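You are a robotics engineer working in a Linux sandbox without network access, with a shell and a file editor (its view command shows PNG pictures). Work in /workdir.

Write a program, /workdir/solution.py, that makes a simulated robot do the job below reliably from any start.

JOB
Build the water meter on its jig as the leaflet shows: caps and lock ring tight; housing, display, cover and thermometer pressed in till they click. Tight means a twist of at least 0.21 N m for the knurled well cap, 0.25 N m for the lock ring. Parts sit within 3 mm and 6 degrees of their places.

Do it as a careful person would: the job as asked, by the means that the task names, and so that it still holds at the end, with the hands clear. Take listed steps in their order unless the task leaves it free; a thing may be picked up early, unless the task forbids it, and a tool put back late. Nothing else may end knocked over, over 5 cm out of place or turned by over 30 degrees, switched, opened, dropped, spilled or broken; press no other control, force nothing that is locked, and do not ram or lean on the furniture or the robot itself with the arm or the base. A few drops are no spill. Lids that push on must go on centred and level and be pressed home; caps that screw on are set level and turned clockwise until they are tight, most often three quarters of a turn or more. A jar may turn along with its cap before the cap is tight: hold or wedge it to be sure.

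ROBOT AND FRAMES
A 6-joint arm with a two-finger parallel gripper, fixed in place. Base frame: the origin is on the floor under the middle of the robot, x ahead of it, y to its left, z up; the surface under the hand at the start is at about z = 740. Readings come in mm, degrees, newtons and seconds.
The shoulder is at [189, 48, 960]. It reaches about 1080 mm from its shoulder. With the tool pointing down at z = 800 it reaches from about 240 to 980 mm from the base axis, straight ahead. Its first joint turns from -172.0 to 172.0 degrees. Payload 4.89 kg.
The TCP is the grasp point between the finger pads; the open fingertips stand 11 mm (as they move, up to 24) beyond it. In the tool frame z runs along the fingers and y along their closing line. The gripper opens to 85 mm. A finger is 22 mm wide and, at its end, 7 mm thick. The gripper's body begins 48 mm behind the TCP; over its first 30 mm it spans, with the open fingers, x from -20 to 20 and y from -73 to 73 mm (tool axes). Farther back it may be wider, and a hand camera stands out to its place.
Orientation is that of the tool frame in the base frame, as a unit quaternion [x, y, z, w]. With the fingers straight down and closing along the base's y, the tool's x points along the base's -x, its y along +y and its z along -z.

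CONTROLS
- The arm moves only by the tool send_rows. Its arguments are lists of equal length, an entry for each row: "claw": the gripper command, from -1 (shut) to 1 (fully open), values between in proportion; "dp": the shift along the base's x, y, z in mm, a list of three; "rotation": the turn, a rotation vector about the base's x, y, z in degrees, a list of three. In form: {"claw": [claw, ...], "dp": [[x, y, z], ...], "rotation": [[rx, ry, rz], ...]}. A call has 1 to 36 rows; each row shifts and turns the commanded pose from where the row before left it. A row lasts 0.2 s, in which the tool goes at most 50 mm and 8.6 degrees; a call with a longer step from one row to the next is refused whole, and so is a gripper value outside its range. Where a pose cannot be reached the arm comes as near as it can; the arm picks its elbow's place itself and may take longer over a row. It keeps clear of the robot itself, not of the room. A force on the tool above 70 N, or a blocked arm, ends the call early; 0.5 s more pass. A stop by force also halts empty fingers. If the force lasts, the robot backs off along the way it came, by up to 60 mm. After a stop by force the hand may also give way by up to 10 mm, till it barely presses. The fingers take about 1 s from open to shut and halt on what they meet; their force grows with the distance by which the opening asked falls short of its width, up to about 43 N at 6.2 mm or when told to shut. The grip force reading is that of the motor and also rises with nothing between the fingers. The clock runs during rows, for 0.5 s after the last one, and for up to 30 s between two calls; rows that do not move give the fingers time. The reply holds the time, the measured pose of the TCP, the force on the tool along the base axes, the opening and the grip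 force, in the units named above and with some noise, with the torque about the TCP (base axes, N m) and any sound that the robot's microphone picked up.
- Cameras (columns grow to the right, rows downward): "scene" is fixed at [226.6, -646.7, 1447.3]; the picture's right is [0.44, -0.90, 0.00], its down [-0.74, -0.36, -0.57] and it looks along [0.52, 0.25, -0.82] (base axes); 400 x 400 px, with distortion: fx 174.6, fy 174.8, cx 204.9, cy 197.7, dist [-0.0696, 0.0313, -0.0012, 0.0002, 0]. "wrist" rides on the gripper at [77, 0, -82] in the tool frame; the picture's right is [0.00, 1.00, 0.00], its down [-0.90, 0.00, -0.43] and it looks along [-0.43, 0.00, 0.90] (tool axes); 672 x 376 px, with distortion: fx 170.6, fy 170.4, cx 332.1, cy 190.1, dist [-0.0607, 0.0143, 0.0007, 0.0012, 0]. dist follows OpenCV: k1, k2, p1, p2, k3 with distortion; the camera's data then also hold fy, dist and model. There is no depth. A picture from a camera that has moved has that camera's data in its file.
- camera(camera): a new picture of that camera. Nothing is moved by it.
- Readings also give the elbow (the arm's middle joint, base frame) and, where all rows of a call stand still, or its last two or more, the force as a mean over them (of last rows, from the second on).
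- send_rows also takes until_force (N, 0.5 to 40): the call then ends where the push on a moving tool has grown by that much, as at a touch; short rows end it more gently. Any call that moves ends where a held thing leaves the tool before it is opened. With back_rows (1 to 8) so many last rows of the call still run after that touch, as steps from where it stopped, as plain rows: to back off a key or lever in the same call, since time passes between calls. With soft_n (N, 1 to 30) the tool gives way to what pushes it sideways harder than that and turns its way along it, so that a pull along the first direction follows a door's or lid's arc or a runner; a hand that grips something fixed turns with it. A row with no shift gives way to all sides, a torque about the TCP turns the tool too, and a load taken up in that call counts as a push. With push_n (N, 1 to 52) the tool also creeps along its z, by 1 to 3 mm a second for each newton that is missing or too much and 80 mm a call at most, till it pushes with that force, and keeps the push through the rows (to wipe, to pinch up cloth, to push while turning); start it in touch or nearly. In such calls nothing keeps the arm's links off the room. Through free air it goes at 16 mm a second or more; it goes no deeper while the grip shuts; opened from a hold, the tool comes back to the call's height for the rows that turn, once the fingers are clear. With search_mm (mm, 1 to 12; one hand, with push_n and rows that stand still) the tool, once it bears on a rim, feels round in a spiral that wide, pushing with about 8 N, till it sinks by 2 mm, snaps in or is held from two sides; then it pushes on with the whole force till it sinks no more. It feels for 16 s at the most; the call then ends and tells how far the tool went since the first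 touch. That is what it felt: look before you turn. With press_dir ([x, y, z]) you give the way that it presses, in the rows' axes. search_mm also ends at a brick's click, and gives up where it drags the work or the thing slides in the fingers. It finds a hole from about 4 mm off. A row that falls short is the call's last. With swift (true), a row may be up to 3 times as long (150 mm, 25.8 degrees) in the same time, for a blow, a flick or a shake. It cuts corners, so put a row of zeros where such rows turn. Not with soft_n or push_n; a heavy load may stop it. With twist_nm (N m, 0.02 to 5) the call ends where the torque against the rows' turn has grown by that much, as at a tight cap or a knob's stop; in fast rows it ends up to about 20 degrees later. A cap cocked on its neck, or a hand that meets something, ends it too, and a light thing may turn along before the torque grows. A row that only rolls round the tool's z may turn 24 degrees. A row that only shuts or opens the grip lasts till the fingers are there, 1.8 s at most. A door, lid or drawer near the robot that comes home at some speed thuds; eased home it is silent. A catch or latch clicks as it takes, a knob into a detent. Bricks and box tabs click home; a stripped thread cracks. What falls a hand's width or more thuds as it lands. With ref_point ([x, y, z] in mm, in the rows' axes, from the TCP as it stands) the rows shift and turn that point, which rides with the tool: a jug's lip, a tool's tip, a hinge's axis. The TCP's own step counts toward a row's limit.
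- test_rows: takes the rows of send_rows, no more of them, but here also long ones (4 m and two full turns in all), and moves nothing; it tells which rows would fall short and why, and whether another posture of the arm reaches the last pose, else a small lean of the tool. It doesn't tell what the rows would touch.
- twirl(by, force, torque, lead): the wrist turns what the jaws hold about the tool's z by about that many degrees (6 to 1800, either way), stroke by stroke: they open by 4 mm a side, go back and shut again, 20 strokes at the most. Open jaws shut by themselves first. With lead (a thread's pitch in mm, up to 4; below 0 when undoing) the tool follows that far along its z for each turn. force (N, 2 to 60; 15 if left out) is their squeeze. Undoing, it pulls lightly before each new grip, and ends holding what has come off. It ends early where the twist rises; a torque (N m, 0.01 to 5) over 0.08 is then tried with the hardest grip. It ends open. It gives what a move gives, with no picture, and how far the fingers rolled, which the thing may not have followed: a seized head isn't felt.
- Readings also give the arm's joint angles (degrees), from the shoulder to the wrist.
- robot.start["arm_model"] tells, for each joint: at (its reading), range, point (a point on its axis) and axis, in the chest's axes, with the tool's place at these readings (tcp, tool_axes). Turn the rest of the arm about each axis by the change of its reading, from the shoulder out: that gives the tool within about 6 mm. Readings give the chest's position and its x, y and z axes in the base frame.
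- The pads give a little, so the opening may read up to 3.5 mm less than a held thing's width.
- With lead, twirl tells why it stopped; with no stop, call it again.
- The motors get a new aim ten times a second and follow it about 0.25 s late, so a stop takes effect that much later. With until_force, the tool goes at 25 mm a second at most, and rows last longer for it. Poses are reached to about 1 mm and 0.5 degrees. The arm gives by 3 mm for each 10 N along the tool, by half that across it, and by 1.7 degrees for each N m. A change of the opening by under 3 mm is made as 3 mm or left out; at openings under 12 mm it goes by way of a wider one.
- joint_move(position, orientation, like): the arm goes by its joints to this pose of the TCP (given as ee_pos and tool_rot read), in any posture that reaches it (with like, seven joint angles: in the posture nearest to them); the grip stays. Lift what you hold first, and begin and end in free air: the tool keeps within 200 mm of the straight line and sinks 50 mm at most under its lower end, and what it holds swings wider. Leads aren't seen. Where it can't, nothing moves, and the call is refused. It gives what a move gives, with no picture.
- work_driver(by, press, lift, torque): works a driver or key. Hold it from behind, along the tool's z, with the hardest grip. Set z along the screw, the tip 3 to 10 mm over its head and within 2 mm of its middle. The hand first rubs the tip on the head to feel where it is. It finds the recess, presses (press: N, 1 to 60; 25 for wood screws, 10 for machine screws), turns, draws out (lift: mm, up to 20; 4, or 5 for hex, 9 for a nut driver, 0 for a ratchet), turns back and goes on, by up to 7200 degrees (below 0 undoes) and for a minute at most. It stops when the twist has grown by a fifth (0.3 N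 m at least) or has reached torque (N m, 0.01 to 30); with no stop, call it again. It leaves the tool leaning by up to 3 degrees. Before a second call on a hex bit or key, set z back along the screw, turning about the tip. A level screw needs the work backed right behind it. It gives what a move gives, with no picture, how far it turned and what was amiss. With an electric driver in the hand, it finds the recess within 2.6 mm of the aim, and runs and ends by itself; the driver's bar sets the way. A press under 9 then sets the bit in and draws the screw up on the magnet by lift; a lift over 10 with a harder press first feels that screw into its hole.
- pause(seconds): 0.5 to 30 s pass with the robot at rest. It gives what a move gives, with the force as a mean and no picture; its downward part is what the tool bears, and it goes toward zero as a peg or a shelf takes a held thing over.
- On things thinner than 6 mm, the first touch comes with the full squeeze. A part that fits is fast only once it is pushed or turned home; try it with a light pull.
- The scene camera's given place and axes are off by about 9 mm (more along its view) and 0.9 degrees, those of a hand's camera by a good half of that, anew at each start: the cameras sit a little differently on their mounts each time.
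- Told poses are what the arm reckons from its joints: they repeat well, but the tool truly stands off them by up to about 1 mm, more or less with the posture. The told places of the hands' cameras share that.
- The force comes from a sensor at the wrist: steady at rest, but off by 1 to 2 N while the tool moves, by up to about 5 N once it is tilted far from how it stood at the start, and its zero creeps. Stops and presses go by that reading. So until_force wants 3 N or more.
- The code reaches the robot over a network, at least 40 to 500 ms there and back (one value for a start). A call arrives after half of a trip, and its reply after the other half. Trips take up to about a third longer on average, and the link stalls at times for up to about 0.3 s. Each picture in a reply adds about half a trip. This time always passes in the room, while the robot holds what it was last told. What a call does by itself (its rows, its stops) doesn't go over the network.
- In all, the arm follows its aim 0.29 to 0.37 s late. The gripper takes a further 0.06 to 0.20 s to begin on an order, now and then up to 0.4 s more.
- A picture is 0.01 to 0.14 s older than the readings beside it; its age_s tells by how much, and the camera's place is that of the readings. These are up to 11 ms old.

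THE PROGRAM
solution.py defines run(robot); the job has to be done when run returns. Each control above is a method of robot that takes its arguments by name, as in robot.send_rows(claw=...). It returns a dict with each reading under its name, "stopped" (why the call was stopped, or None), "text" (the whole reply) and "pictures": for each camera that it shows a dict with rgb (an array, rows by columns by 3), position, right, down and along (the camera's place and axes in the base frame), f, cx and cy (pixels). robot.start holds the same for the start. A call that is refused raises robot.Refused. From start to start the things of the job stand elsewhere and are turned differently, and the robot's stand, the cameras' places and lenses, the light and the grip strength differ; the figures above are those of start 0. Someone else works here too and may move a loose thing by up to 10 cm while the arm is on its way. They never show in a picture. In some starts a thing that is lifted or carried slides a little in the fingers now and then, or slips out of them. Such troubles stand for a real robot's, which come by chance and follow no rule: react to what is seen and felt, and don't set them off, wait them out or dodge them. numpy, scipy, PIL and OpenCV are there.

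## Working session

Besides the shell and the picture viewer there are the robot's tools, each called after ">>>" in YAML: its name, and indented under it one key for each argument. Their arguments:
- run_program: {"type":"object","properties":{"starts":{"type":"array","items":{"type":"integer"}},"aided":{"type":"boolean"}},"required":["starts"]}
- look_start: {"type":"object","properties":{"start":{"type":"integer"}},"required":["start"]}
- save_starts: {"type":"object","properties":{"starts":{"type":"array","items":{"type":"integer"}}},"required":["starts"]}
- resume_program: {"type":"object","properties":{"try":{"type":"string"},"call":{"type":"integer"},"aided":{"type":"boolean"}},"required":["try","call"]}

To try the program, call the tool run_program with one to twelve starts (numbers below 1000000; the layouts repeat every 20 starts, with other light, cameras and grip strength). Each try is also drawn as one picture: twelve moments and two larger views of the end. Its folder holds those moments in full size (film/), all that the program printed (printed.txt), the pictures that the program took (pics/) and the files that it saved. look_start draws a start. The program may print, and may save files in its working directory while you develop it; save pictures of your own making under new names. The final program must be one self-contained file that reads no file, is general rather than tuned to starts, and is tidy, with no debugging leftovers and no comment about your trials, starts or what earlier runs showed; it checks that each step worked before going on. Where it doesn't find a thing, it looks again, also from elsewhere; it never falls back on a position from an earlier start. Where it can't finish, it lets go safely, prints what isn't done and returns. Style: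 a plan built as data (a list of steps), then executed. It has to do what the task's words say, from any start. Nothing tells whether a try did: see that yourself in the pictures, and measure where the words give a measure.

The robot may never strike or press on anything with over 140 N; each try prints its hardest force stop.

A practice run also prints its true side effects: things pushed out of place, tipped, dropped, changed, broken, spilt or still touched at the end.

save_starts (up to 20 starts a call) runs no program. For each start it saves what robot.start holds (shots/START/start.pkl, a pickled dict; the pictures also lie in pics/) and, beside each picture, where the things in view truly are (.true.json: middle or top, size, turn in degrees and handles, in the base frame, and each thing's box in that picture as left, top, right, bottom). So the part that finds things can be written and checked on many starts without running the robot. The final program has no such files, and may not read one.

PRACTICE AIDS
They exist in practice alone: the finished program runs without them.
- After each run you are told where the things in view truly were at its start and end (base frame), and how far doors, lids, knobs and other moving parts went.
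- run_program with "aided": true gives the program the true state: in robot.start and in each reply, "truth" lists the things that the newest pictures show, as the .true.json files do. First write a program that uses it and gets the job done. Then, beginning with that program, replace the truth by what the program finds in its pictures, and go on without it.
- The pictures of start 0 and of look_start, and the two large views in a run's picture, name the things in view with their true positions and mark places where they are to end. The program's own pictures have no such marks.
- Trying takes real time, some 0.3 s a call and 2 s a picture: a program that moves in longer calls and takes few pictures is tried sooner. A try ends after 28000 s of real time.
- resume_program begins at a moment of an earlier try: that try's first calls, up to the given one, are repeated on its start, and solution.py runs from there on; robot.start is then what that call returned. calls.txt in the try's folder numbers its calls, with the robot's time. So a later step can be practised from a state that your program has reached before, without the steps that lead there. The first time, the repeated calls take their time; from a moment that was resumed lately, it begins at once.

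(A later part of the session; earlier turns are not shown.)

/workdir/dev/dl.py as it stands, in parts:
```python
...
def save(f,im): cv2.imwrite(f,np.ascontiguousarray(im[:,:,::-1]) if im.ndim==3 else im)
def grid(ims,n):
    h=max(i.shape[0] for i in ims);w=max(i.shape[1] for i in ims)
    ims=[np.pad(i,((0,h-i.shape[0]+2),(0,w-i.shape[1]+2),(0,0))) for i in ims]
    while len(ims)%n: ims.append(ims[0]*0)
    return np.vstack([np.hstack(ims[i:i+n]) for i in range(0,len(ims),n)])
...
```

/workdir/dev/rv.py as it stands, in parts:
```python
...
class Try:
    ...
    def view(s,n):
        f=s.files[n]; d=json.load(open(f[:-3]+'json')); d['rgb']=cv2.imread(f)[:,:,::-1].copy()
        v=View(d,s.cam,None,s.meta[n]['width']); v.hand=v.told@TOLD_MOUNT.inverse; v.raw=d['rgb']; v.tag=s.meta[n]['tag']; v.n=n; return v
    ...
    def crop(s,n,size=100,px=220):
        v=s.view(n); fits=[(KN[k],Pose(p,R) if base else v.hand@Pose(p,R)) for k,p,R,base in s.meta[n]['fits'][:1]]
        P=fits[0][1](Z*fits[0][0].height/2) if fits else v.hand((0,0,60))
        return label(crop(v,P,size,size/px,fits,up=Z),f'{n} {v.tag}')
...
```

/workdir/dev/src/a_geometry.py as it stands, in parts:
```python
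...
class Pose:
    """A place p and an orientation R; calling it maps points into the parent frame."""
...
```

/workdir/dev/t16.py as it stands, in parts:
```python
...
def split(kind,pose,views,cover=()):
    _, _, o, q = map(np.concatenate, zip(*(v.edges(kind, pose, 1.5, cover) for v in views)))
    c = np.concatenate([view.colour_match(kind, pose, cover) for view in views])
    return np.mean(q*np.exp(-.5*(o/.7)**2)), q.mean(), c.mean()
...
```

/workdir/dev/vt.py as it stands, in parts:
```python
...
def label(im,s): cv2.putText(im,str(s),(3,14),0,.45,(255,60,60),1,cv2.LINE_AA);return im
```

>>> run_program:
  starts: [140,147,148,149,150,153,156,157,159,144,145,154]
  aided: true

```text
start 140: the program ran to its end; ended at 964 s after 428 calls; force stops 0; side effects: none; picture: runs/019_start140/film.png
truly, at the start (base frame, mm): mesh strainer middle [765.0, -236.0, 763.0], turned 34.0 degrees; non-return cartridge middle [814.0, -143.0, 763.0], turned -62.0 degrees; measuring chamber middle [698.0, -52.0, 763.0], turned -89.0 degrees; impeller middle [800.0, -98.0, 771.0], turned -8.0 degrees; drive magnet middle [340.0, -431.0, 748.0], turned -34.0 degrees; bowl seal middle [782.0, -1.0, 752.0], turned -138.0 degrees; sealing bell middle [900.0, -139.0, 759.0], turned 39.0 degrees; shield ring middle [342.0, -505.0, 750.0], turned 55.0 degrees; lithium cell middle [331.0, -559.0, 757.0], turned 44.0 degrees; lithium cell middle [471.0, -413.0, 753.0], turned 48.0 degrees; meter circuit board middle [263.0, -547.0, 759.0], turned -136.0 degrees; knurled well cap middle [865.0, -72.0, 755.0], turned -118.0 degrees; knurled well cap middle [792.0, -202.0, 755.0], turned 45.0 degrees; lock ring middle [648.0, -121.0, 756.0], turned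 -138.0 degrees; head housing middle [415.0, -574.0, 763.0], turned -136.0 degrees; display block middle [475.0, -488.0, 752.0], turned 98.0 degrees
truly, at the end (base frame, mm): knurled well cap middle [672.0, -332.0, 796.0], turned 125.0 degrees; knurled well cap middle [592.0, -411.0, 796.0], turned -69.0 degrees; lock ring middle [632.0, -371.0, 806.0], turned -145.0 degrees; head housing middle [632.0, -371.0, 839.0], turned -135.0 degrees; display block middle [632.0, -371.0, 862.0], turned -135.0 degrees; head cover middle [632.0, -371.0, 856.0], turned -134.0 degrees; plug-in thermometer middle [575.0, -428.0, 803.0], turned -131.0 degrees; meter body jig middle [632.0, -371.0, 771.0], turned -135.0 degrees; wet parts tray middle [771.0, -123.0, 745.0], turned -138.0 degrees; head parts tray middle [359.0, -538.0, 748.0], turned -136.0 degrees
The water meter is built.

start 147: the program ran to its end; ended at 1037 s after 424 calls; force stops 0; side effects: none; picture: runs/019_start147/film.png
truly, at the start (base frame, mm): mesh strainer middle [803.0, -105.0, 763.0], turned 138.0 degrees; measuring chamber middle [719.0, -72.0, 763.0], turned -162.0 degrees; impeller middle [743.0, -166.0, 771.0], turned 133.0 degrees; drive magnet middle [383.0, -356.0, 748.0], turned 145.0 degrees; bowl seal middle [768.0, 118.0, 752.0], turned -138.0 degrees; sealing bell middle [707.0, 34.0, 759.0], turned 155.0 degrees; shield ring middle [439.0, -387.0, 750.0], turned -127.0 degrees; lithium cell middle [267.0, -321.0, 753.0], turned -93.0 degrees; lithium cell middle [317.0, -479.0, 757.0], turned -121.0 degrees; meter circuit board middle [253.0, -464.0, 759.0], turned -135.0 degrees; knurled well cap middle [796.0, 27.0, 755.0], turned -52.0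 degrees; knurled well cap middle [859.0, -9.0, 755.0], turned 149.0 degrees; lock ring middle [634.0, -3.0, 756.0], turned -138.0 degrees; head housing middle [405.0, -489.0, 763.0], turned -135.0 degrees; display block middle [414.0, -306.0, 750.0], turned 80.0 degrees; head cover middle [341.0, -552.0, 764.0], turned -135.0 degrees
truly, at the end (base frame, mm): knurled well cap middle [637.0, -225.0, 796.0], turned -63.0 degrees; knurled well cap middle [557.0, -303.0, 796.0], turned 171.0 degrees; lock ring middle [597.0, -264.0, 806.0], turned -141.0 degrees; head housing middle [597.0, -264.0, 839.0], turned -135.0 degrees; display block middle [597.0, -264.0, 862.0], turned -135.0 degrees; head cover middle [597.0, -264.0, 856.0], turned -135.0 degrees; plug-in thermometer middle [539.0, -321.0, 803.0], turned -178.0 degrees; meter body jig middle [597.0, -264.0, 771.0], turned -135.0 degrees; wet parts tray middle [757.0, -5.0, 745.0], turned -138.0 degrees; head parts tray middle [349.0, -453.0, 748.0], turned -135.0 degrees; water meter leaflet middle [792.0, -354.0, 873.0], turned -133.0 degrees
The water meter is built.

start 148: the program ran to its end; ended at 1139 s after 482 calls; force stops 0; side effects: none; picture: runs/019_start148/film.png
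truly, at the start (base frame, mm): mesh strainer middle [848.0, -278.0, 759.0], turned -45.0 degrees; non-return cartridge middle [691.0, -35.0, 759.0], turned 23.0 degrees; measuring chamber middle [862.0, -182.0, 763.0], turned -80.0 degrees; impeller middle [811.0, -148.0, 771.0], turned -72.0 degrees; drive magnet middle [394.0, -510.0, 748.0], turned 100.0 degrees; bowl seal middle [784.0, -24.0, 752.0], turned -135.0 degrees; sealing bell middle [658.0, -130.0, 759.0], turned 80.0 degrees; shield ring middle [490.0, -550.0, 750.0], turned -140.0 degrees; lithium cell middle [332.0, -393.0, 747.0], turned 39.0 degrees; lithium cell middle [328.0, -521.0, 757.0], turned -65.0 degrees; meter circuit board middle [280.0, -555.0, 759.0], turned -140.0 degrees; knurled well cap middle [742.0, -100.0, 755.0], turned 46.0 degrees; knurled well cap middle [902.0, -143.0, 755.0], turned -135.0 degrees; lock ring middle [721.0, -220.0, 756.0], turned 17.0 degrees; head housing middle [429.0, -594.0, 763.0], turned -140.0 degrees; display block middle [458.0, -419.0, 750.0], turned 28.0 degrees
truly, at the end (base frame, mm): knurled well cap middle [672.0, -331.0, 796.0], turned 55.0 degrees; knurled well cap middle [592.0, -410.0, 796.0], turned 84.0 degrees; lock ring middle [632.0, -371.0, 806.0], turned 26.0 degrees; head housing middle [632.0, -371.0, 839.0], turned -135.0 degrees; display block middle [633.0, -371.0, 862.0], turned -135.0 degrees; head cover middle [632.0, -371.0, 856.0], turned -135.0 degrees; plug-in thermometer middle [575.0, -428.0, 803.0], turned -105.0 degrees; meter body jig middle [632.0, -371.0, 771.0], turned -135.0 degrees; wet parts tray middle [779.0, -147.0, 745.0], turned -135.0 degrees; head parts tray middle [376.0, -554.0, 748.0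], turned -140.0 degrees
impeller: it is not where it was
The water meter is built.

start 149: the program ran to its end; ended at 771 s after 297 calls; force stops 0; side effects: none; picture: runs/019_start149/film.png
truly, at the start (base frame, mm): mesh strainer middle [945.0, -140.0, 763.0], turned 42.0 degrees; non-return cartridge middle [769.0, -66.0, 759.0], turned -72.0 degrees; measuring chamber middle [855.0, -241.0, 763.0], turned 123.0 degrees; impeller middle [942.0, -242.0, 771.0], turned -143.0 degrees; drive magnet middle [429.0, -500.0, 748.0], turned 97.0 degrees; bowl seal middle [914.0, -27.0, 752.0], turned -132.0 degrees; sealing bell middle [864.0, -124.0, 759.0], turned 142.0 degrees; shield ring middle [527.0, -512.0, 750.0], turned 12.0 degrees; lithium cell middle [456.0, -472.0, 757.0], turned 102.0 degrees; lithium cell middle [376.0, -474.0, 757.0], turned -94.0 degrees; meter circuit board middle [368.0, -594.0, 759.0], turned -124.0 degrees; knurled well cap middle [980.0, -106.0, 755.0], turned 74.0 degrees; knurled well cap middle [1041.0, -156.0, 755.0], turned -170.0 degrees; lock ring middle [793.0, -161.0, 756.0], turned -132.0 degrees; head housing middle [522.0, -588.0, 763.0], turned -124.0 degrees; display block middle [510.0, -353.0, 748.0], turned 108.0 degrees
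truly, at the end (base frame, mm): non-return cartridge middle [665.0, -411.0, 785.0], turned 0.0 degrees; measuring chamber middle [855.0, -241.0, 763.0], turned 123.0 degrees; impeller middle [942.0, -242.0, 771.0], turned -143.0 degrees; drive magnet middle [429.0, -500.0, 748.0], turned 97.0 degrees; bowl seal middle [914.0, -27.0, 752.0], turned -132.0 degrees; sealing bell middle [864.0, -124.0, 759.0], turned 142.0 degrees; shield ring middle [527.0, -512.0, 750.0], turned 12.0 degrees; lithium cell middle [456.0, -472.0, 757.0], turned 102.0 degrees; lithium cell middle [376.0, -474.0, 757.0], turned -94.0 degrees; meter circuit board middle [368.0, -594.0, 759.0], turned -124.0 degrees; knurled well cap middle [618.0, -259.0, 756.0], turned 63.0 degrees; knurled well cap middle [743.0, -332.0, 796.0], turned -164.0 degrees; lock ring middle [793.0, -161.0, 756.0], turned -132.0 degrees; head housing middle [479.0, -561.0, 763.0], turned -124.0 degrees; display block middle [510.0, -353.0, 748.0], turned 108.0 degrees; head cover middle [472.0, -663.0, 764.0], turned -124.0 degrees
knurled well cap: it slipped out of the fingers
knurled well cap: it is not where it was
knurled well cap: it does not go in
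knurled well cap: it does not go in
knurled well cap: it does not go in
knurled well cap: it slipped out of the fingers
knurled well cap: it slipped out of the fingers
Stopped: the knurled well cap could not be fitted.
Not done: knurled well cap, measuring chamber, impeller, bowl seal, drive magnet, sealing bell, lock ring, shield ring, head housing, lithium cell, lithium cell, meter circuit board, display block, plug-in thermometer, head cover

start 150: the program ran to its end; ended at 1069 s after 422 calls; force stops 0; side effects: none; picture: runs/019_start150/film.png
truly, at the start (base frame, mm): mesh strainer middle [738.0, -187.0, 763.0], turned -178.0 degrees; non-return cartridge middle [715.0, -279.0, 759.0], turned 142.0 degrees; measuring chamber middle [656.0, -167.0, 763.0], turned 150.0 degrees; impeller middle [627.0, -107.0, 771.0], turned 112.0 degrees; drive magnet middle [422.0, -354.0, 744.0], turned 76.0 degrees; bowl seal middle [734.0, 37.0, 752.0], turned -139.0 degrees; sealing bell middle [712.0, -72.0, 759.0], turned -156.0 degrees; shield ring middle [446.0, -450.0, 750.0], turned 97.0 degrees; lithium cell middle [273.0, -423.0, 757.0], turned -144.0 degrees; lithium cell middle [375.0, -401.0, 757.0], turned -38.0 degrees; meter circuit board middle [229.0, -490.0, 759.0], turned -139.0 degrees; knurled well cap middle [616.0, -38.0, 755.0], turned 145.0 degrees; knurled well cap middle [765.0, -130.0, 755.0], turned -155.0 degrees; lock ring middle [835.0, -80.0, 756.0], turned 35.0 degrees; head housing middle [380.0, -524.0, 763.0], turned -139.0 degrees; display block middle [373.0, -283.0, 748.0], turned 9.0 degrees
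truly, at the end (base frame, mm): knurled well cap middle [602.0, -261.0, 796.0], turned 150.0 degrees; knurled well cap middle [522.0, -340.0, 796.0], turned 77.0 degrees; lock ring middle [562.0, -301.0, 806.0], turned 29.0 degrees; head housing middle [562.0, -301.0, 839.0], turned -135.0 degrees; display block middle [562.0, -301.0, 862.0], turned -135.0 degrees; head cover middle [562.0, -301.0, 856.0], turned -135.0 degrees; plug-in thermometer middle [505.0, -358.0, 803.0], turned 140.0 degrees; meter body jig middle [562.0, -301.0, 771.0], turned -135.0 degrees; wet parts tray middle [722.0, -86.0, 745.0], turned -139.0 degrees; head parts tray middle [325.0, -485.0, 748.0], turned -139.0 degrees
The water meter is built.

start 153: the program ran to its end; ended at 957 s after 421 calls; force stops 0; side effects: none; picture: runs/019_start153/film.png
truly, at the start (base frame, mm): measuring chamber middle [756.0, -142.0, 763.0], turned -51.0 degrees; impeller middle [778.0, -241.0, 771.0], turned -175.0 degrees; drive magnet middle [425.0, -354.0, 748.0], turned 152.0 degrees; bowl seal middle [819.0, 11.0, 752.0], turned -135.0 degrees; sealing bell middle [768.0, -57.0, 759.0], turned 158.0 degrees; shield ring middle [571.0, -506.0, 750.0], turned -102.0 degrees; lithium cell middle [559.0, -412.0, 753.0], turned -66.0 degrees; lithium cell middle [423.0, -446.0, 757.0], turned -50.0 degrees; meter circuit board middle [329.0, -514.0, 759.0], turned -139.0 degrees; knurled well cap middle [875.0, -82.0, 755.0], turned -43.0 degrees; knurled well cap middle [895.0, -127.0, 755.0], turned -130.0 degrees; lock ring middle [692.0, -116.0, 756.0], turned -135.0 degrees; head housing middle [466.0, -536.0, 763.0], turned -162.0 degrees; display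 block middle [306.0, -420.0, 750.0], turned 114.0 degrees; head cover middle [411.0, -608.0, 764.0], turned -139.0 degrees; plug-in thermometer middle [272.0, -490.0, 751.0], turned 53.0 degrees
truly, at the end (base frame, mm): knurled well cap middle [708.0, -297.0, 796.0], turned -35.0 degrees; knurled well cap middle [629.0, -376.0, 796.0], turned 102.0 degrees; lock ring middle [668.0, -337.0, 806.0], turned -172.0 degrees; head housing middle [668.0, -337.0, 839.0], turned -136.0 degrees; display block middle [668.0, -337.0, 862.0], turned -135.0 degrees; head cover middle [668.0, -337.0, 856.0], turned -135.0 degrees; plug-in thermometer middle [611.0, -394.0, 803.0], turned -143.0 degrees; meter body jig middle [668.0, -337.0, 771.0], turned -135.0 degrees; wet parts tray middle [815.0, -112.0, 745.0], turned -135.0 degrees; head parts tray middle [425.0, -509.0, 748.0], turned -139.0 degrees
The water meter is built.

start 156: the program ran to its end; ended at 1074 s after 449 calls; force stops 0; side effects: none; picture: runs/019_start156/film.png
truly, at the start (base frame, mm): mesh strainer middle [744.0, -306.0, 763.0], turned 145.0 degrees; non-return cartridge middle [717.0, -276.0, 763.0], turned -166.0 degrees; measuring chamber middle [776.0, -202.0, 763.0], turned -105.0 degrees; impeller middle [761.0, -135.0, 771.0], turned -176.0 degrees; drive magnet middle [458.0, -530.0, 748.0], turned 176.0 degrees; bowl seal middle [795.0, -45.0, 752.0], turned -148.0 degrees; sealing bell middle [718.0, -92.0, 759.0], turned -148.0 degrees; shield ring middle [501.0, -578.0, 750.0], turned 170.0 degrees; lithium cell middle [392.0, -371.0, 753.0], turned -8.0 degrees; lithium cell middle [179.0, -549.0, 753.0], turned 62.0 degrees; meter circuit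 board middle [264.0, -578.0, 759.0], turned -135.0 degrees; knurled well cap middle [826.0, -158.0, 755.0], turned -145.0 degrees; knurled well cap middle [833.0, -94.0, 755.0], turned 70.0 degrees; lock ring middle [641.0, -139.0, 756.0], turned -148.0 degrees; head housing middle [416.0, -603.0, 763.0], turned -135.0 degrees; display block middle [286.0, -484.0, 752.0], turned 13.0 degrees
truly, at the end (base frame, mm): knurled well cap middle [558.0, -446.0, 796.0], turned 86.0 degrees; knurled well cap middle [637.0, -367.0, 796.0], turned -34.0 degrees; lock ring middle [598.0, -406.0, 806.0], turned 100.0 degrees; head housing middle [598.0, -406.0, 839.0], turned -135.0 degrees; display block middle [597.0, -406.0, 862.0], turned -135.0 degrees; head cover middle [598.0, -406.0, 856.0], turned -135.0 degrees; plug-in thermometer middle [540.0, -463.0, 803.0], turned -145.0 degrees; meter body jig middle [598.0, -406.0, 771.0], turned -135.0 degrees; head parts tray middle [359.0, -567.0, 748.0], turned -135.0 degrees; wet parts tray middle [762.0, -163.0, 745.0], turned -148.0 degrees
display block: it does not sit right
display block: it does not sit right
The water meter is built.

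start 157: the program ran to its end; ended at 2424 s after 849 calls; force stops 0; side effects: none; picture: runs/019_start157/film.png
truly, at the start (base frame, mm): mesh strainer middle [674.0, -78.0, 763.0], turned 85.0 degrees; non-return cartridge middle [774.0, -41.0, 763.0], turned 142.0 degrees; measuring chamber middle [660.0, -149.0, 763.0], turned 154.0 degrees; impeller middle [636.0, 89.0, 771.0], turned -124.0 degrees; drive magnet middle [502.0, -411.0, 744.0], turned -39.0 degrees; bowl seal middle [704.0, 111.0, 752.0], turned -140.0 degrees; sealing bell middle [765.0, 55.0, 759.0], turned 40.0 degrees; shield ring middle [414.0, -438.0, 750.0], turned -134.0 degrees; lithium cell middle [280.0, -292.0, 757.0], turned 7.0 degrees; lithium cell middle [301.0, -322.0, 757.0], turned -95.0 degrees; meter circuit board middle [188.0, -445.0, 759.0], turned -132.0 degrees; knurled well cap middle [831.0, -85.0, 751.0], turned 176.0 degrees; knurled well cap middle [762.0, -94.0, 755.0], turned -50.0 degrees; lock ring middle [559.0, -16.0, 756.0], turned 135.0 degrees; head housing middle [319.0, -464.0, 763.0], turned 64.0 degrees; display block middle [236.0, -333.0, 752.0], turned 118.0 degrees
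truly, at the end (base frame, mm): lithium cell middle [507.0, -246.0, 837.0], turned 35.0 degrees; meter circuit board middle [524.0, -263.0, 856.0], turned 39.0 degrees; knurled well cap middle [565.0, -225.0, 796.0], turned -141.0 degrees; knurled well cap middle [486.0, -305.0, 796.0], turned -180.0 degrees; lock ring middle [526.0, -265.0, 806.0], turned 130.0 degrees; head housing middle [526.0, -265.0, 839.0], turned 45.0 degrees; display block middle [422.0, -174.0, 748.0], turned 134.0 degrees; head cover middle [282.0, -552.0, 764.0], turned -117.0 degrees; plug-in thermometer middle [280.0, -262.0, 753.0], turned -144.0 degrees; meter body jig middle [526.0, -265.0, 771.0], turned -135.0 degrees; head parts tray middle [283.0, -430.0, 748.0], turned -132.0 degrees; wet parts tray middle [689.0, -11.0, 745.0], turned -140.0 degrees
meter circuit board: it slipped out of the fingers
display block: no click was heard
display block: the arm was stopped (stopped in row 3: the held thing left the tool; the commanded pose is now the measured one)
display block: no click was heard
display block: it does not sit right
display block: no click was heard
display block: it does not sit right
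display block: no click was heard
display block: it is not in its seat
display block: it is not where it was
display block: it is not where it was
display block: there is no room to take it
Stopped: the display block could not be fitted.
Not done: display block, plug-in thermometer, head cover

start 159: the program ran to its end; ended at 1006 s after 436 calls; force stops 0; side effects: none; picture: runs/019_start159/film.png
truly, at the start (base frame, mm): mesh strainer middle [954.0, -123.0, 763.0], turned -30.0 degrees; non-return cartridge middle [1030.0, -107.0, 763.0], turned 52.0 degrees; measuring chamber middle [944.0, -62.0, 763.0], turned 28.0 degrees; impeller middle [943.0, -172.0, 771.0], turned 161.0 degrees; drive magnet middle [450.0, -346.0, 744.0], turned -92.0 degrees; sealing bell middle [888.0, -13.0, 759.0], turned -127.0 degrees; shield ring middle [604.0, -380.0, 750.0], turned 44.0 degrees; lithium cell middle [552.0, -370.0, 757.0], turned 174.0 degrees; lithium cell middle [579.0, -624.0, 753.0], turned 97.0 degrees; meter circuit board middle [441.0, -472.0, 759.0], turned -135.0 degrees; knurled well cap middle [890.0, -127.0, 755.0], turned 146.0 degrees; knurled well cap middle [1078.0, -47.0, 755.0], turned -84.0 degrees; lock ring middle [813.0, -55.0, 756.0], turned -30.0 degrees; head housing middle [607.0, -504.0, 763.0], turned -21.0 degrees; display block middle [589.0, -300.0, 749.0], turned 154.0 degrees; head cover middle [529.0, -560.0, 764.0], turned -135.0 degrees
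truly, at the end (base frame, mm): knurled well cap middle [814.0, -261.0, 796.0], turned 152.0 degrees; knurled well cap middle [735.0, -341.0, 796.0], turned -63.0 degrees; lock ring middle [774.0, -301.0, 806.0], turned -36.0 degrees; head housing middle [774.0, -301.0, 839.0], turned 45.0 degrees; display block middle [774.0, -300.0, 862.0], turned -135.0 degrees; head cover middle [774.0, -301.0, 856.0], turned -135.0 degrees; plug-in thermometer middle [717.0, -358.0, 803.0], turned -168.0 degrees; meter body jig middle [774.0, -301.0, 771.0], turned -135.0 degrees; head parts tray middle [536.0, -461.0, 748.0], turned -135.0 degrees; wet parts tray middle [937.0, -42.0, 745.0], turned -137.0 degrees
The water meter is built.

start 144: the program ran to its end; ended at 2110 s after 679 calls; force stops 0; side effects: none; picture: runs/019_start144/film.png
truly, at the start (base frame, mm): mesh strainer middle [881.0, -300.0, 759.0], turned 152.0 degrees; non-return cartridge middle [868.0, -250.0, 763.0], turned 133.0 degrees; measuring chamber middle [752.0, -221.0, 763.0], turned 31.0 degrees; impeller middle [810.0, -247.0, 771.0], turned 61.0 degrees; drive magnet middle [338.0, -471.0, 748.0], turned -59.0 degrees; bowl seal middle [821.0, -14.0, 752.0], turned -135.0 degrees; sealing bell middle [776.0, -119.0, 759.0], turned 106.0 degrees; shield ring middle [493.0, -528.0, 750.0], turned -102.0 degrees; lithium cell middle [465.0, -393.0, 753.0], turned -44.0 degrees; lithium cell middle [266.0, -536.0, 757.0], turned 148.0 degrees; meter circuit board middle [302.0, -585.0, 759.0], turned -133.0 degrees; knurled well cap middle [991.0, -172.0, 751.0], turned -162.0 degrees; knurled well cap middle [938.0, -119.0, 755.0], turned 128.0 degrees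; lock ring middle [869.0, -162.0, 756.0], turned -61.0 degrees; head housing middle [455.0, -604.0, 763.0], turned -133.0 degrees; display block middle [507.0, -424.0, 748.0], turned -35.0 degrees
truly, at the end (base frame, mm): mesh strainer middle [881.0, -300.0, 759.0], turned 152.0 degrees; non-return cartridge middle [868.0, -250.0, 763.0], turned 133.0 degrees; measuring chamber middle [752.0, -221.0, 763.0], turned 31.0 degrees; impeller middle [810.0, -247.0, 771.0], turned 61.0 degrees; drive magnet middle [338.0, -471.0, 748.0], turned -59.0 degrees; bowl seal middle [821.0, -14.0, 752.0], turned -135.0 degrees; sealing bell middle [776.0, -119.0, 759.0], turned 106.0 degrees; shield ring middle [493.0, -528.0, 750.0], turned -102.0 degrees; lithium cell middle [465.0, -393.0, 753.0], turned -44.0 degrees; lithium cell middle [266.0, -536.0, 757.0], turned 148.0 degrees; meter circuit board middle [302.0, -585.0, 759.0], turned -133.0 degrees; knurled well cap middle [991.0, -172.0, 751.0], turned -162.0 degrees; knurled well cap middle [938.0, -119.0, 755.0], turned 128.0 degrees; lock ring middle [869.0, -162.0, 756.0], turned -61.0 degrees; head housing middle [455.0, -604.0, 763.0], turned -133.0 degrees; display block middle [507.0, -424.0, 748.0], turned -35.0 degrees
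mesh strainer: there is no room to take it
mesh strainer: there is no room to take it
mesh strainer: there is no room to take it
mesh strainer: there is no room to take it
mesh strainer: the fingers did not close on it
mesh strainer: the fingers did not close on it
mesh strainer: there is no room to take it
Stopped: the mesh strainer could not be fitted.
Not done: mesh strainer, non-return cartridge, knurled well cap, knurled well cap, measuring chamber, impeller, bowl seal, drive magnet, sealing bell, lock ring, shield ring, head housing, lithium cell, lithium cell, meter circuit board, display block, plug-in thermometer, head cover

start 145: the program ran to its end; ended at 1040 s after 451 calls; force stops 0; side effects: none; picture: runs/019_start145/film.png
truly, at the start (base frame, mm): mesh strainer middle [903.0, -52.0, 763.0], turned 80.0 degrees; non-return cartridge middle [810.0, -125.0, 763.0], turned 36.0 degrees; measuring chamber middle [876.0, -140.0, 763.0], turned -38.0 degrees; impeller middle [1061.0, -142.0, 767.0], turned -121.0 degrees; drive magnet middle [537.0, -451.0, 748.0], turned -84.0 degrees; bowl seal middle [908.0, 42.0, 752.0], turned -138.0 degrees; sealing bell middle [841.0, -19.0, 759.0], turned -138.0 degrees; shield ring middle [596.0, -463.0, 750.0], turned -147.0 degrees; lithium cell middle [573.0, -425.0, 757.0], turned 71.0 degrees; lithium cell middle [704.0, -479.0, 753.0], turned 117.0 degrees; meter circuit board middle [435.0, -549.0, 759.0], turned -135.0 degrees; knurled well cap middle [934.0, -102.0, 755.0], turned 143.0 degrees; knurled well cap middle [1001.0, -54.0, 755.0], turned 142.0 degrees; lock ring middle [775.0, -80.0, 756.0], turned -138.0 degrees; head housing middle [608.0, -593.0,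 763.0], turned -50.0 degrees; display block middle [465.0, -449.0, 752.0], turned -19.0 degrees
truly, at the end (base frame, mm): knurled well cap middle [778.0, -296.0, 796.0], turned 148.0 degrees; knurled well cap middle [699.0, -376.0, 796.0], turned 165.0 degrees; lock ring middle [739.0, -336.0, 806.0], turned -144.0 degrees; head housing middle [739.0, -336.0, 839.0], turned 45.0 degrees; display block middle [739.0, -337.0, 862.0], turned -135.0 degrees; head cover middle [739.0, -336.0, 856.0], turned -135.0 degrees; plug-in thermometer middle [682.0, -393.0, 803.0], turned -155.0 degrees; meter body jig middle [739.0, -336.0, 771.0], turned -135.0 degrees; wet parts tray middle [898.0, -81.0, 745.0], turned -137.0 degrees; head parts tray middle [530.0, -538.0, 748.0], turned -135.0 degrees
measuring chamber: it is not where it was
plug-in thermometer: it slipped out of the fingers
head cover: it slipped out of the fingers
The water meter is built.

start 154: the program ran to its end; ended at 837 s after 322 calls; force stops 0; side effects: none; picture: runs/019_start154/film.png
truly, at the start (base frame, mm): mesh strainer middle [778.0, 38.0, 763.0], turned -19.0 degrees; non-return cartridge middle [596.0, -95.0, 759.0], turned -167.0 degrees; measuring chamber middle [815.0, -77.0, 763.0], turned -150.0 degrees; impeller middle [766.0, -46.0, 771.0], turned -133.0 degrees; drive magnet middle [319.0, -352.0, 748.0], turned -139.0 degrees; bowl seal middle [755.0, 98.0, 752.0], turned -120.0 degrees; sealing bell middle [711.0, 20.0, 759.0], turned -120.0 degrees; shield ring middle [466.0, -443.0, 750.0], turned -139.0 degrees; lithium cell middle [373.0, -310.0, 757.0], turned -42.0 degrees; lithium cell middle [439.0, -283.0, 753.0], turned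 0.0 degrees; meter circuit board middle [256.0, -453.0, 759.0], turned -139.0 degrees; knurled well cap middle [652.0, 54.0, 751.0], turned 55.0 degrees; knurled well cap middle [867.0, 19.0, 755.0], turned 146.0 degrees; lock ring middle [666.0, -58.0, 756.0], turned -120.0 degrees; head housing middle [406.0, -489.0, 763.0], turned -139.0 degrees; display block middle [241.0, -342.0, 748.0], turned -119.0 degrees
truly, at the end (base frame, mm): non-return cartridge middle [558.0, -304.0, 785.0], turned -97.0 degrees; measuring chamber middle [815.0, -77.0, 763.0], turned -150.0 degrees; impeller middle [766.0, -46.0, 771.0], turned -133.0 degrees; drive magnet middle [319.0, -352.0, 748.0], turned -139.0 degrees; bowl seal middle [755.0, 98.0, 752.0], turned -120.0 degrees; sealing bell middle [711.0, 20.0, 759.0], turned -120.0 degrees; shield ring middle [466.0, -443.0, 750.0], turned -139.0 degrees; lithium cell middle [373.0, -310.0, 757.0], turned -42.0 degrees; lithium cell middle [439.0, -283.0, 753.0], turned 0.0 degrees; meter circuit board middle [256.0, -453.0, 759.0], turned -139.0 degrees; knurled well cap middle [499.0, -166.0, 751.0], turned -14.0 degrees; knurled well cap middle [637.0, -225.0, 796.0], turned 151.0 degrees; lock ring middle [666.0, -58.0, 756.0], turned -120.0 degrees; head housing middle [406.0, -489.0, 763.0], turned -139.0 degrees; display block middle [241.0, -342.0, 748.0], turned -119.0 degrees; head cover middle [338.0, -547.0, 764.0], turned -139.0 degrees
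knurled well cap: it slipped out of the fingers
knurled well cap: it does not go in
knurled well cap: it does not go in
knurled well cap: it does not go in
knurled well cap: it does not go in
knurled well cap: it does not go in
knurled well cap: it does not go in
Stopped: the knurled well cap could not be fitted.
Not done: knurled well cap, measuring chamber, impeller, bowl seal, drive magnet, sealing bell, lock ring, shield ring, head housing, lithium cell, lithium cell, meter circuit board, display block, plug-in thermometer, head cover
```

```bash
cd /workdir/dev; grep -an "== knurled" ../runs/019_start154/trace.txt; awk '/== knurled/{c++} c==2' ../runs/019_start154/trace.txt | cut -c1-170 | grep -v "^ *#[0-9]* t.* [0-9]*r \[.*w 8[45]" | head -90
```

```text
124:== knurled well cap real 725 cpu 76 rss 254
183:== knurled well cap real 1169 cpu 78 rss 254
== knurled well cap real 1169 cpu 78 rss 254
 plan -> c0.5 g0.0 w30.6 [lean0 yaw15 +14]->[lean0 yaw75 +14] False seat
 pick
  #119 t301.6 11r [-263.2 -187.6   84.3] F [-0.4 -0.4 -0.3] Tz 0.0 w 44.7 q 22 
  #120 t302.9 2r [-263.7 -186.7   62.4] F [-0.4 -0.8  0.6] Tz 0.02 w 44.7 q 22 
  #121 pic TRUE [-263.6 -186.8][ 0. 23.] y-170 t0 [-55.6  -0.2][45. 68.] y-74 t0
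  hover <knurled well cap 0.59 [-263.7 -187.2   -0. ] y-0 t0.0> moved [-0.1  0.2  0. ]
  #122 t304.8 2r [-263.8 -187.6   47.4] F [-0.2 -0.1  0. ] Tz 0.02 w 44.7 q 23 
  #123 t306.5 4r until_force=5 [-263.  -186.9   31.9] F [-1.2  0.2  0.2] Tz 0.02 w 44.7 q 22 
  #124 t309.0 3r [-262.9 -186.8   31.9] F [-1.3  0.1  0.1] Tz 0.02 w 30.7 q 22 
 insert
  lower
   #125 t310.8 3r [-262.8 -186.9   93.5] F [-0.5  0.1 -0.9] Tz 0.0 w 30.7 q 22 
   #126 t313.9 14r [ 29.3 -15.9 109.8] F [-0.6 -0.2 -0.5] Tz 0.02 w 26.4 q -67 STOP row 12: the held thing left the tool; the commanded
   !! it slipped out of the fingers
 look_round
  #128 pic TRUE [ -42.9 -111.9][ 0. 22.] y135 t180 [-55.6  -0.2][45. 68.] y-74 t0
  #130 pic TRUE [ -42.9 -111.9][ 0. 22.] y135 t180 [-55.6  -0.2][45. 68.] y-74 t0
  #132 pic TRUE [ -42.9 -111.9][ 0. 22.] y135 t180 [-55.6  -0.2][45. 68.] y-74 t0
 sight_in_seat -> <knurled well cap 0.11 [56.2  1.5 44.9] y-0 t5.5>
 assign>0.38
     <knurled well cap 0.17 [21.7 -7.6 63.6] y-0 t3.3>
     <knurled well cap 0.14 [-6.4 -9.5 69.7] y-0 t4.2>
 search
  look_round
   #135 pic TRUE [ -42.9 -111.9][ 0. 22.] y135 t180 [-55.6  -0.2][45. 68.] y-74 t0
   #138 pic TRUE [ -42.9 -111.9][ 0. 22.] y135 t180 [-55.6  -0.2][45. 68.] y-74 t0
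   #140 pic TRUE [ -42.9 -111.9][ 0. 22.] y135 t180 [-55.6  -0.2][45. 68.] y-74 t0
  assign>0.50 cap:0.63
      <knurled well cap 0.63 [ -43.2 -112.    -0. ] y0 t0.0>
  assign>0.38
      <knurled well cap 0.63 [ -43.2 -112.    -0. ] y0 t0.0>
 plan -> c0.5 g0.0 w30.6 [lean0 yaw15 +14]->[lean0 yaw75 +14] False seat
 pick
  #142 t374.6 12r [ -43.1 -112.1   85.8] F [-0.3 -0.2 -0.5] Tz 0.01 w 45.2 q -3 
  #143 t375.9 2r [ -42.9 -112.2   62.4] F [-0.6 -0.1  0.6] Tz 0.02 w 45.2 q -2 
  #144 pic TRUE [ -42.9 -111.9][ 0. 22.] y135 t180 [-55.6  -0.2][45. 68.] y-74 t0
  hover <knurled well cap 0.57 [ -43.2 -111.9   -0. ] y0 t0.0> moved [ 0.1 -0.   0. ]
  #145 t377.7 2r [ -43.2 -112.3   47.1] F [-0.4  0.4 -0.3] Tz 0.02 w 45.2 q -3 
  #146 t379.4 4r until_force=5 [ -43.7 -112.2   31.9] F [-0.2 -0.6  0.6] Tz 0.02 w 45.2 q -3 
  #147 t382.1 3r [ -43.7 -112.2   32.1] F [-0.4 -0.6  0.7] Tz 0.02 w 30.7 q -3 
 insert
  lower
   #148 t383.9 3r [ -44.1 -111.7   93.9] F [-1.5  0.  -1.5] Tz 0.01 w 30.7 q -3 
   #149 t386.6 9r [ 56.6  -0.9 109.7] F [-0.3 -0.1 -0.9] Tz 0.02 w 30.7 q -74 
   #150 t387.9 2r [ 56.6   0.5 105.6] F [-0.6  0.4 -0.5] Tz -0.01 w 30.7 q -75 
   #151 t389.8 12r until_force=4 [56.7  0.5 96.1] F [ 0.  -0.2  1.2] Tz 0.01 w 30.7 q -75 STOP row 6: the force on the tool changed by as much as 
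  height 19.0
  allow_for_slide
   #152 pic TRUE [57.5  1.2][64. 87.] y-166 t180 [-55.6  -0.2][45. 68.] y-74 t0
  slide? 13.0 held [-0.1  0.  32.1]
  #153 t393.6 12r push_n=5.5 soft_n=1 [56.7  0.7 95.9] F [-0.3  0.1  4.7] Tz 0.01 w 30.7 q -75 
  allow_for_slide
   #154 pic TRUE [57.5  1.2][64. 86.] y-166 t180 [-55.6  -0.2][45. 68.] y-74 t0
  slide? 12.8 held [-0.1  0.  32.1]
  #155 t411.3 12r push_n=7.5 search_mm=4 [56.7  0.2 94.4] F [ 0.1 -1.   6.5] Tz 0.0 w 30.7 q -75 
  allow_for_slide
   #156 pic TRUE [58.2  0.4][63. 86.] y-165 t180 [-55.6  -0.2][45. 68.] y-74 t0
  slide? 11.3 held [-0.1  0.  32.1]
  #157 t415.1 12r push_n=5.5 soft_n=1 [56.7  0.2 94.6] F [-0.2 -1.5  2.9] Tz 0.01 w 30.7 q -74 
  allow_for_slide
   #158 pic TRUE [57.5 -0.3][64. 87.] y-166 t179 [-55.6  -0.2][45. 68.] y-74 t0
  slide? 11.5 held [-0.1  0.  32.1]
  !! it does not go in
 park
  lower
   #159 t417.3 2r [ 56.6  -0.3 108.4] F [-1.  -0.5 -0.9] Tz 0.0 w 30.7 q -74 
   #160 t420.0 9r [   0.2 -140.    93.4] F [-0.5 -0.7 -0.7] Tz 0.0 w 30.7 q -7 
   #161 t421.5 3r [  -0.  -140.3   41.5] F [-0.7 -0.5 -1.3] Tz 0.02 w 30.7 q -7 
   #162 t423.4 5r until_force=4 [  -0.  -140.5   31.1] F [-0.6 -0.4  0.3] Tz 0.03 w 30.7 q -7 STOP row 5: the force on the tool changed by as much as 
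  height -1.0
  #163 t425.3 3r [   0.  -140.5   31.1] F [-0.3 -0.3 -0.1] Tz 0.03 w 45.2 q -7 
  look_round
   #164 t426.9 3r [   0.1 -140.6   84.3] F [-0.3 -0.6 -0.7] Tz -0.01 w 45.2 q -7 
   #166 pic TRUE [   0.2 -141. ][ 0. 22.] y134 t180 [-55.6  -0.2][45. 68.] y-74 t0
   #168 pic TRUE [   0.2 -141. ][ 0. 22.] y134 t180 [-55.6  -0.2][45. 68.] y-74 t0
   #170 pic TRUE [   0.2 -141. ][ 0. 22.] y134 t180 [-55.6  -0.2][45. 68.] y-74 t0
  assign>0.22 cap:0.66
      <knurled well cap 0.66 [   0.  -140.7   -0. ] y0 t0.0>
 plan -> c0.5 g0.0 w30.6 [lean0 yaw15 +14]->[lean0 yaw75 +14] False seat
 pick
  #172 t452.9 12r [  -0.1 -141.1   85.8] F [ 0.1 -0.3 -0.4] Tz 0.01 w 45.2 q -7 
  #173 t454.2 2r [  -0.2 -140.7   62.9] F [-0.6 -0.2  0.1] Tz 0.0 w 45.2 q -7 
  #174 pic TRUE [   0.2 -141. ][ 0. 22.] y134 t180 [-55.6  -0.2][45. 68.] y-74 t0
  hover <knurled well cap 0.58 [   0.  -140.9   -0. ] y0 t0.0> moved [-0.1  0.1  0. ]
  #175 t456.0 2r [  -0.2 -140.9   47.3] F [-0.7 -0.1  0.2] Tz 0.01 w 45.2 q -7 
  #176 t457.7 4r until_force=5 [  -0.3 -141.    31.2] F [-0.7 -0.2  0. ] Tz 0.02 w 45.2 q -7 
  #177 t460.4 3r [  -0.3 -141.2   31.3] F [-0.3 -0.2  0.3] Tz 0.01 w 30.7 q -7 
 insert
  lower
```

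```bash
cd /workdir/dev; cat > t34.py <<'EOF'
"""t34.py run:start KIND x y z size n...: plain crops round a point (jig frame)"""
from rv import *
t=Try(*sys.argv[1].split(':')); fr=Pose((*t.jig.p[:2],BENCH_Z),t.jig.R); P=fr(np.array(sys.argv[2:5],float)); size=float(sys.argv[5])
ims=[label(crop(t.view(int(n)),P,size,size/260,[],up=Z),n) for n in sys.argv[6:]]
dl.save('a.png',dl.grid(ims,min(4,len(ims))))
EOF
python3 t34.py 19:154 0 -141 11 70 166 168 170 174; cp a.png b.png; python3 t34.py 19:154 -263.6 -186.8 11 70 121; python3 - <<'EOF'
import cv2,numpy as np
a=cv2.imread('a.png');b=cv2.imread('b.png'); cv2.imwrite('a.png',np.hstack([b,a]))
EOF
```

```text
(no output)
```

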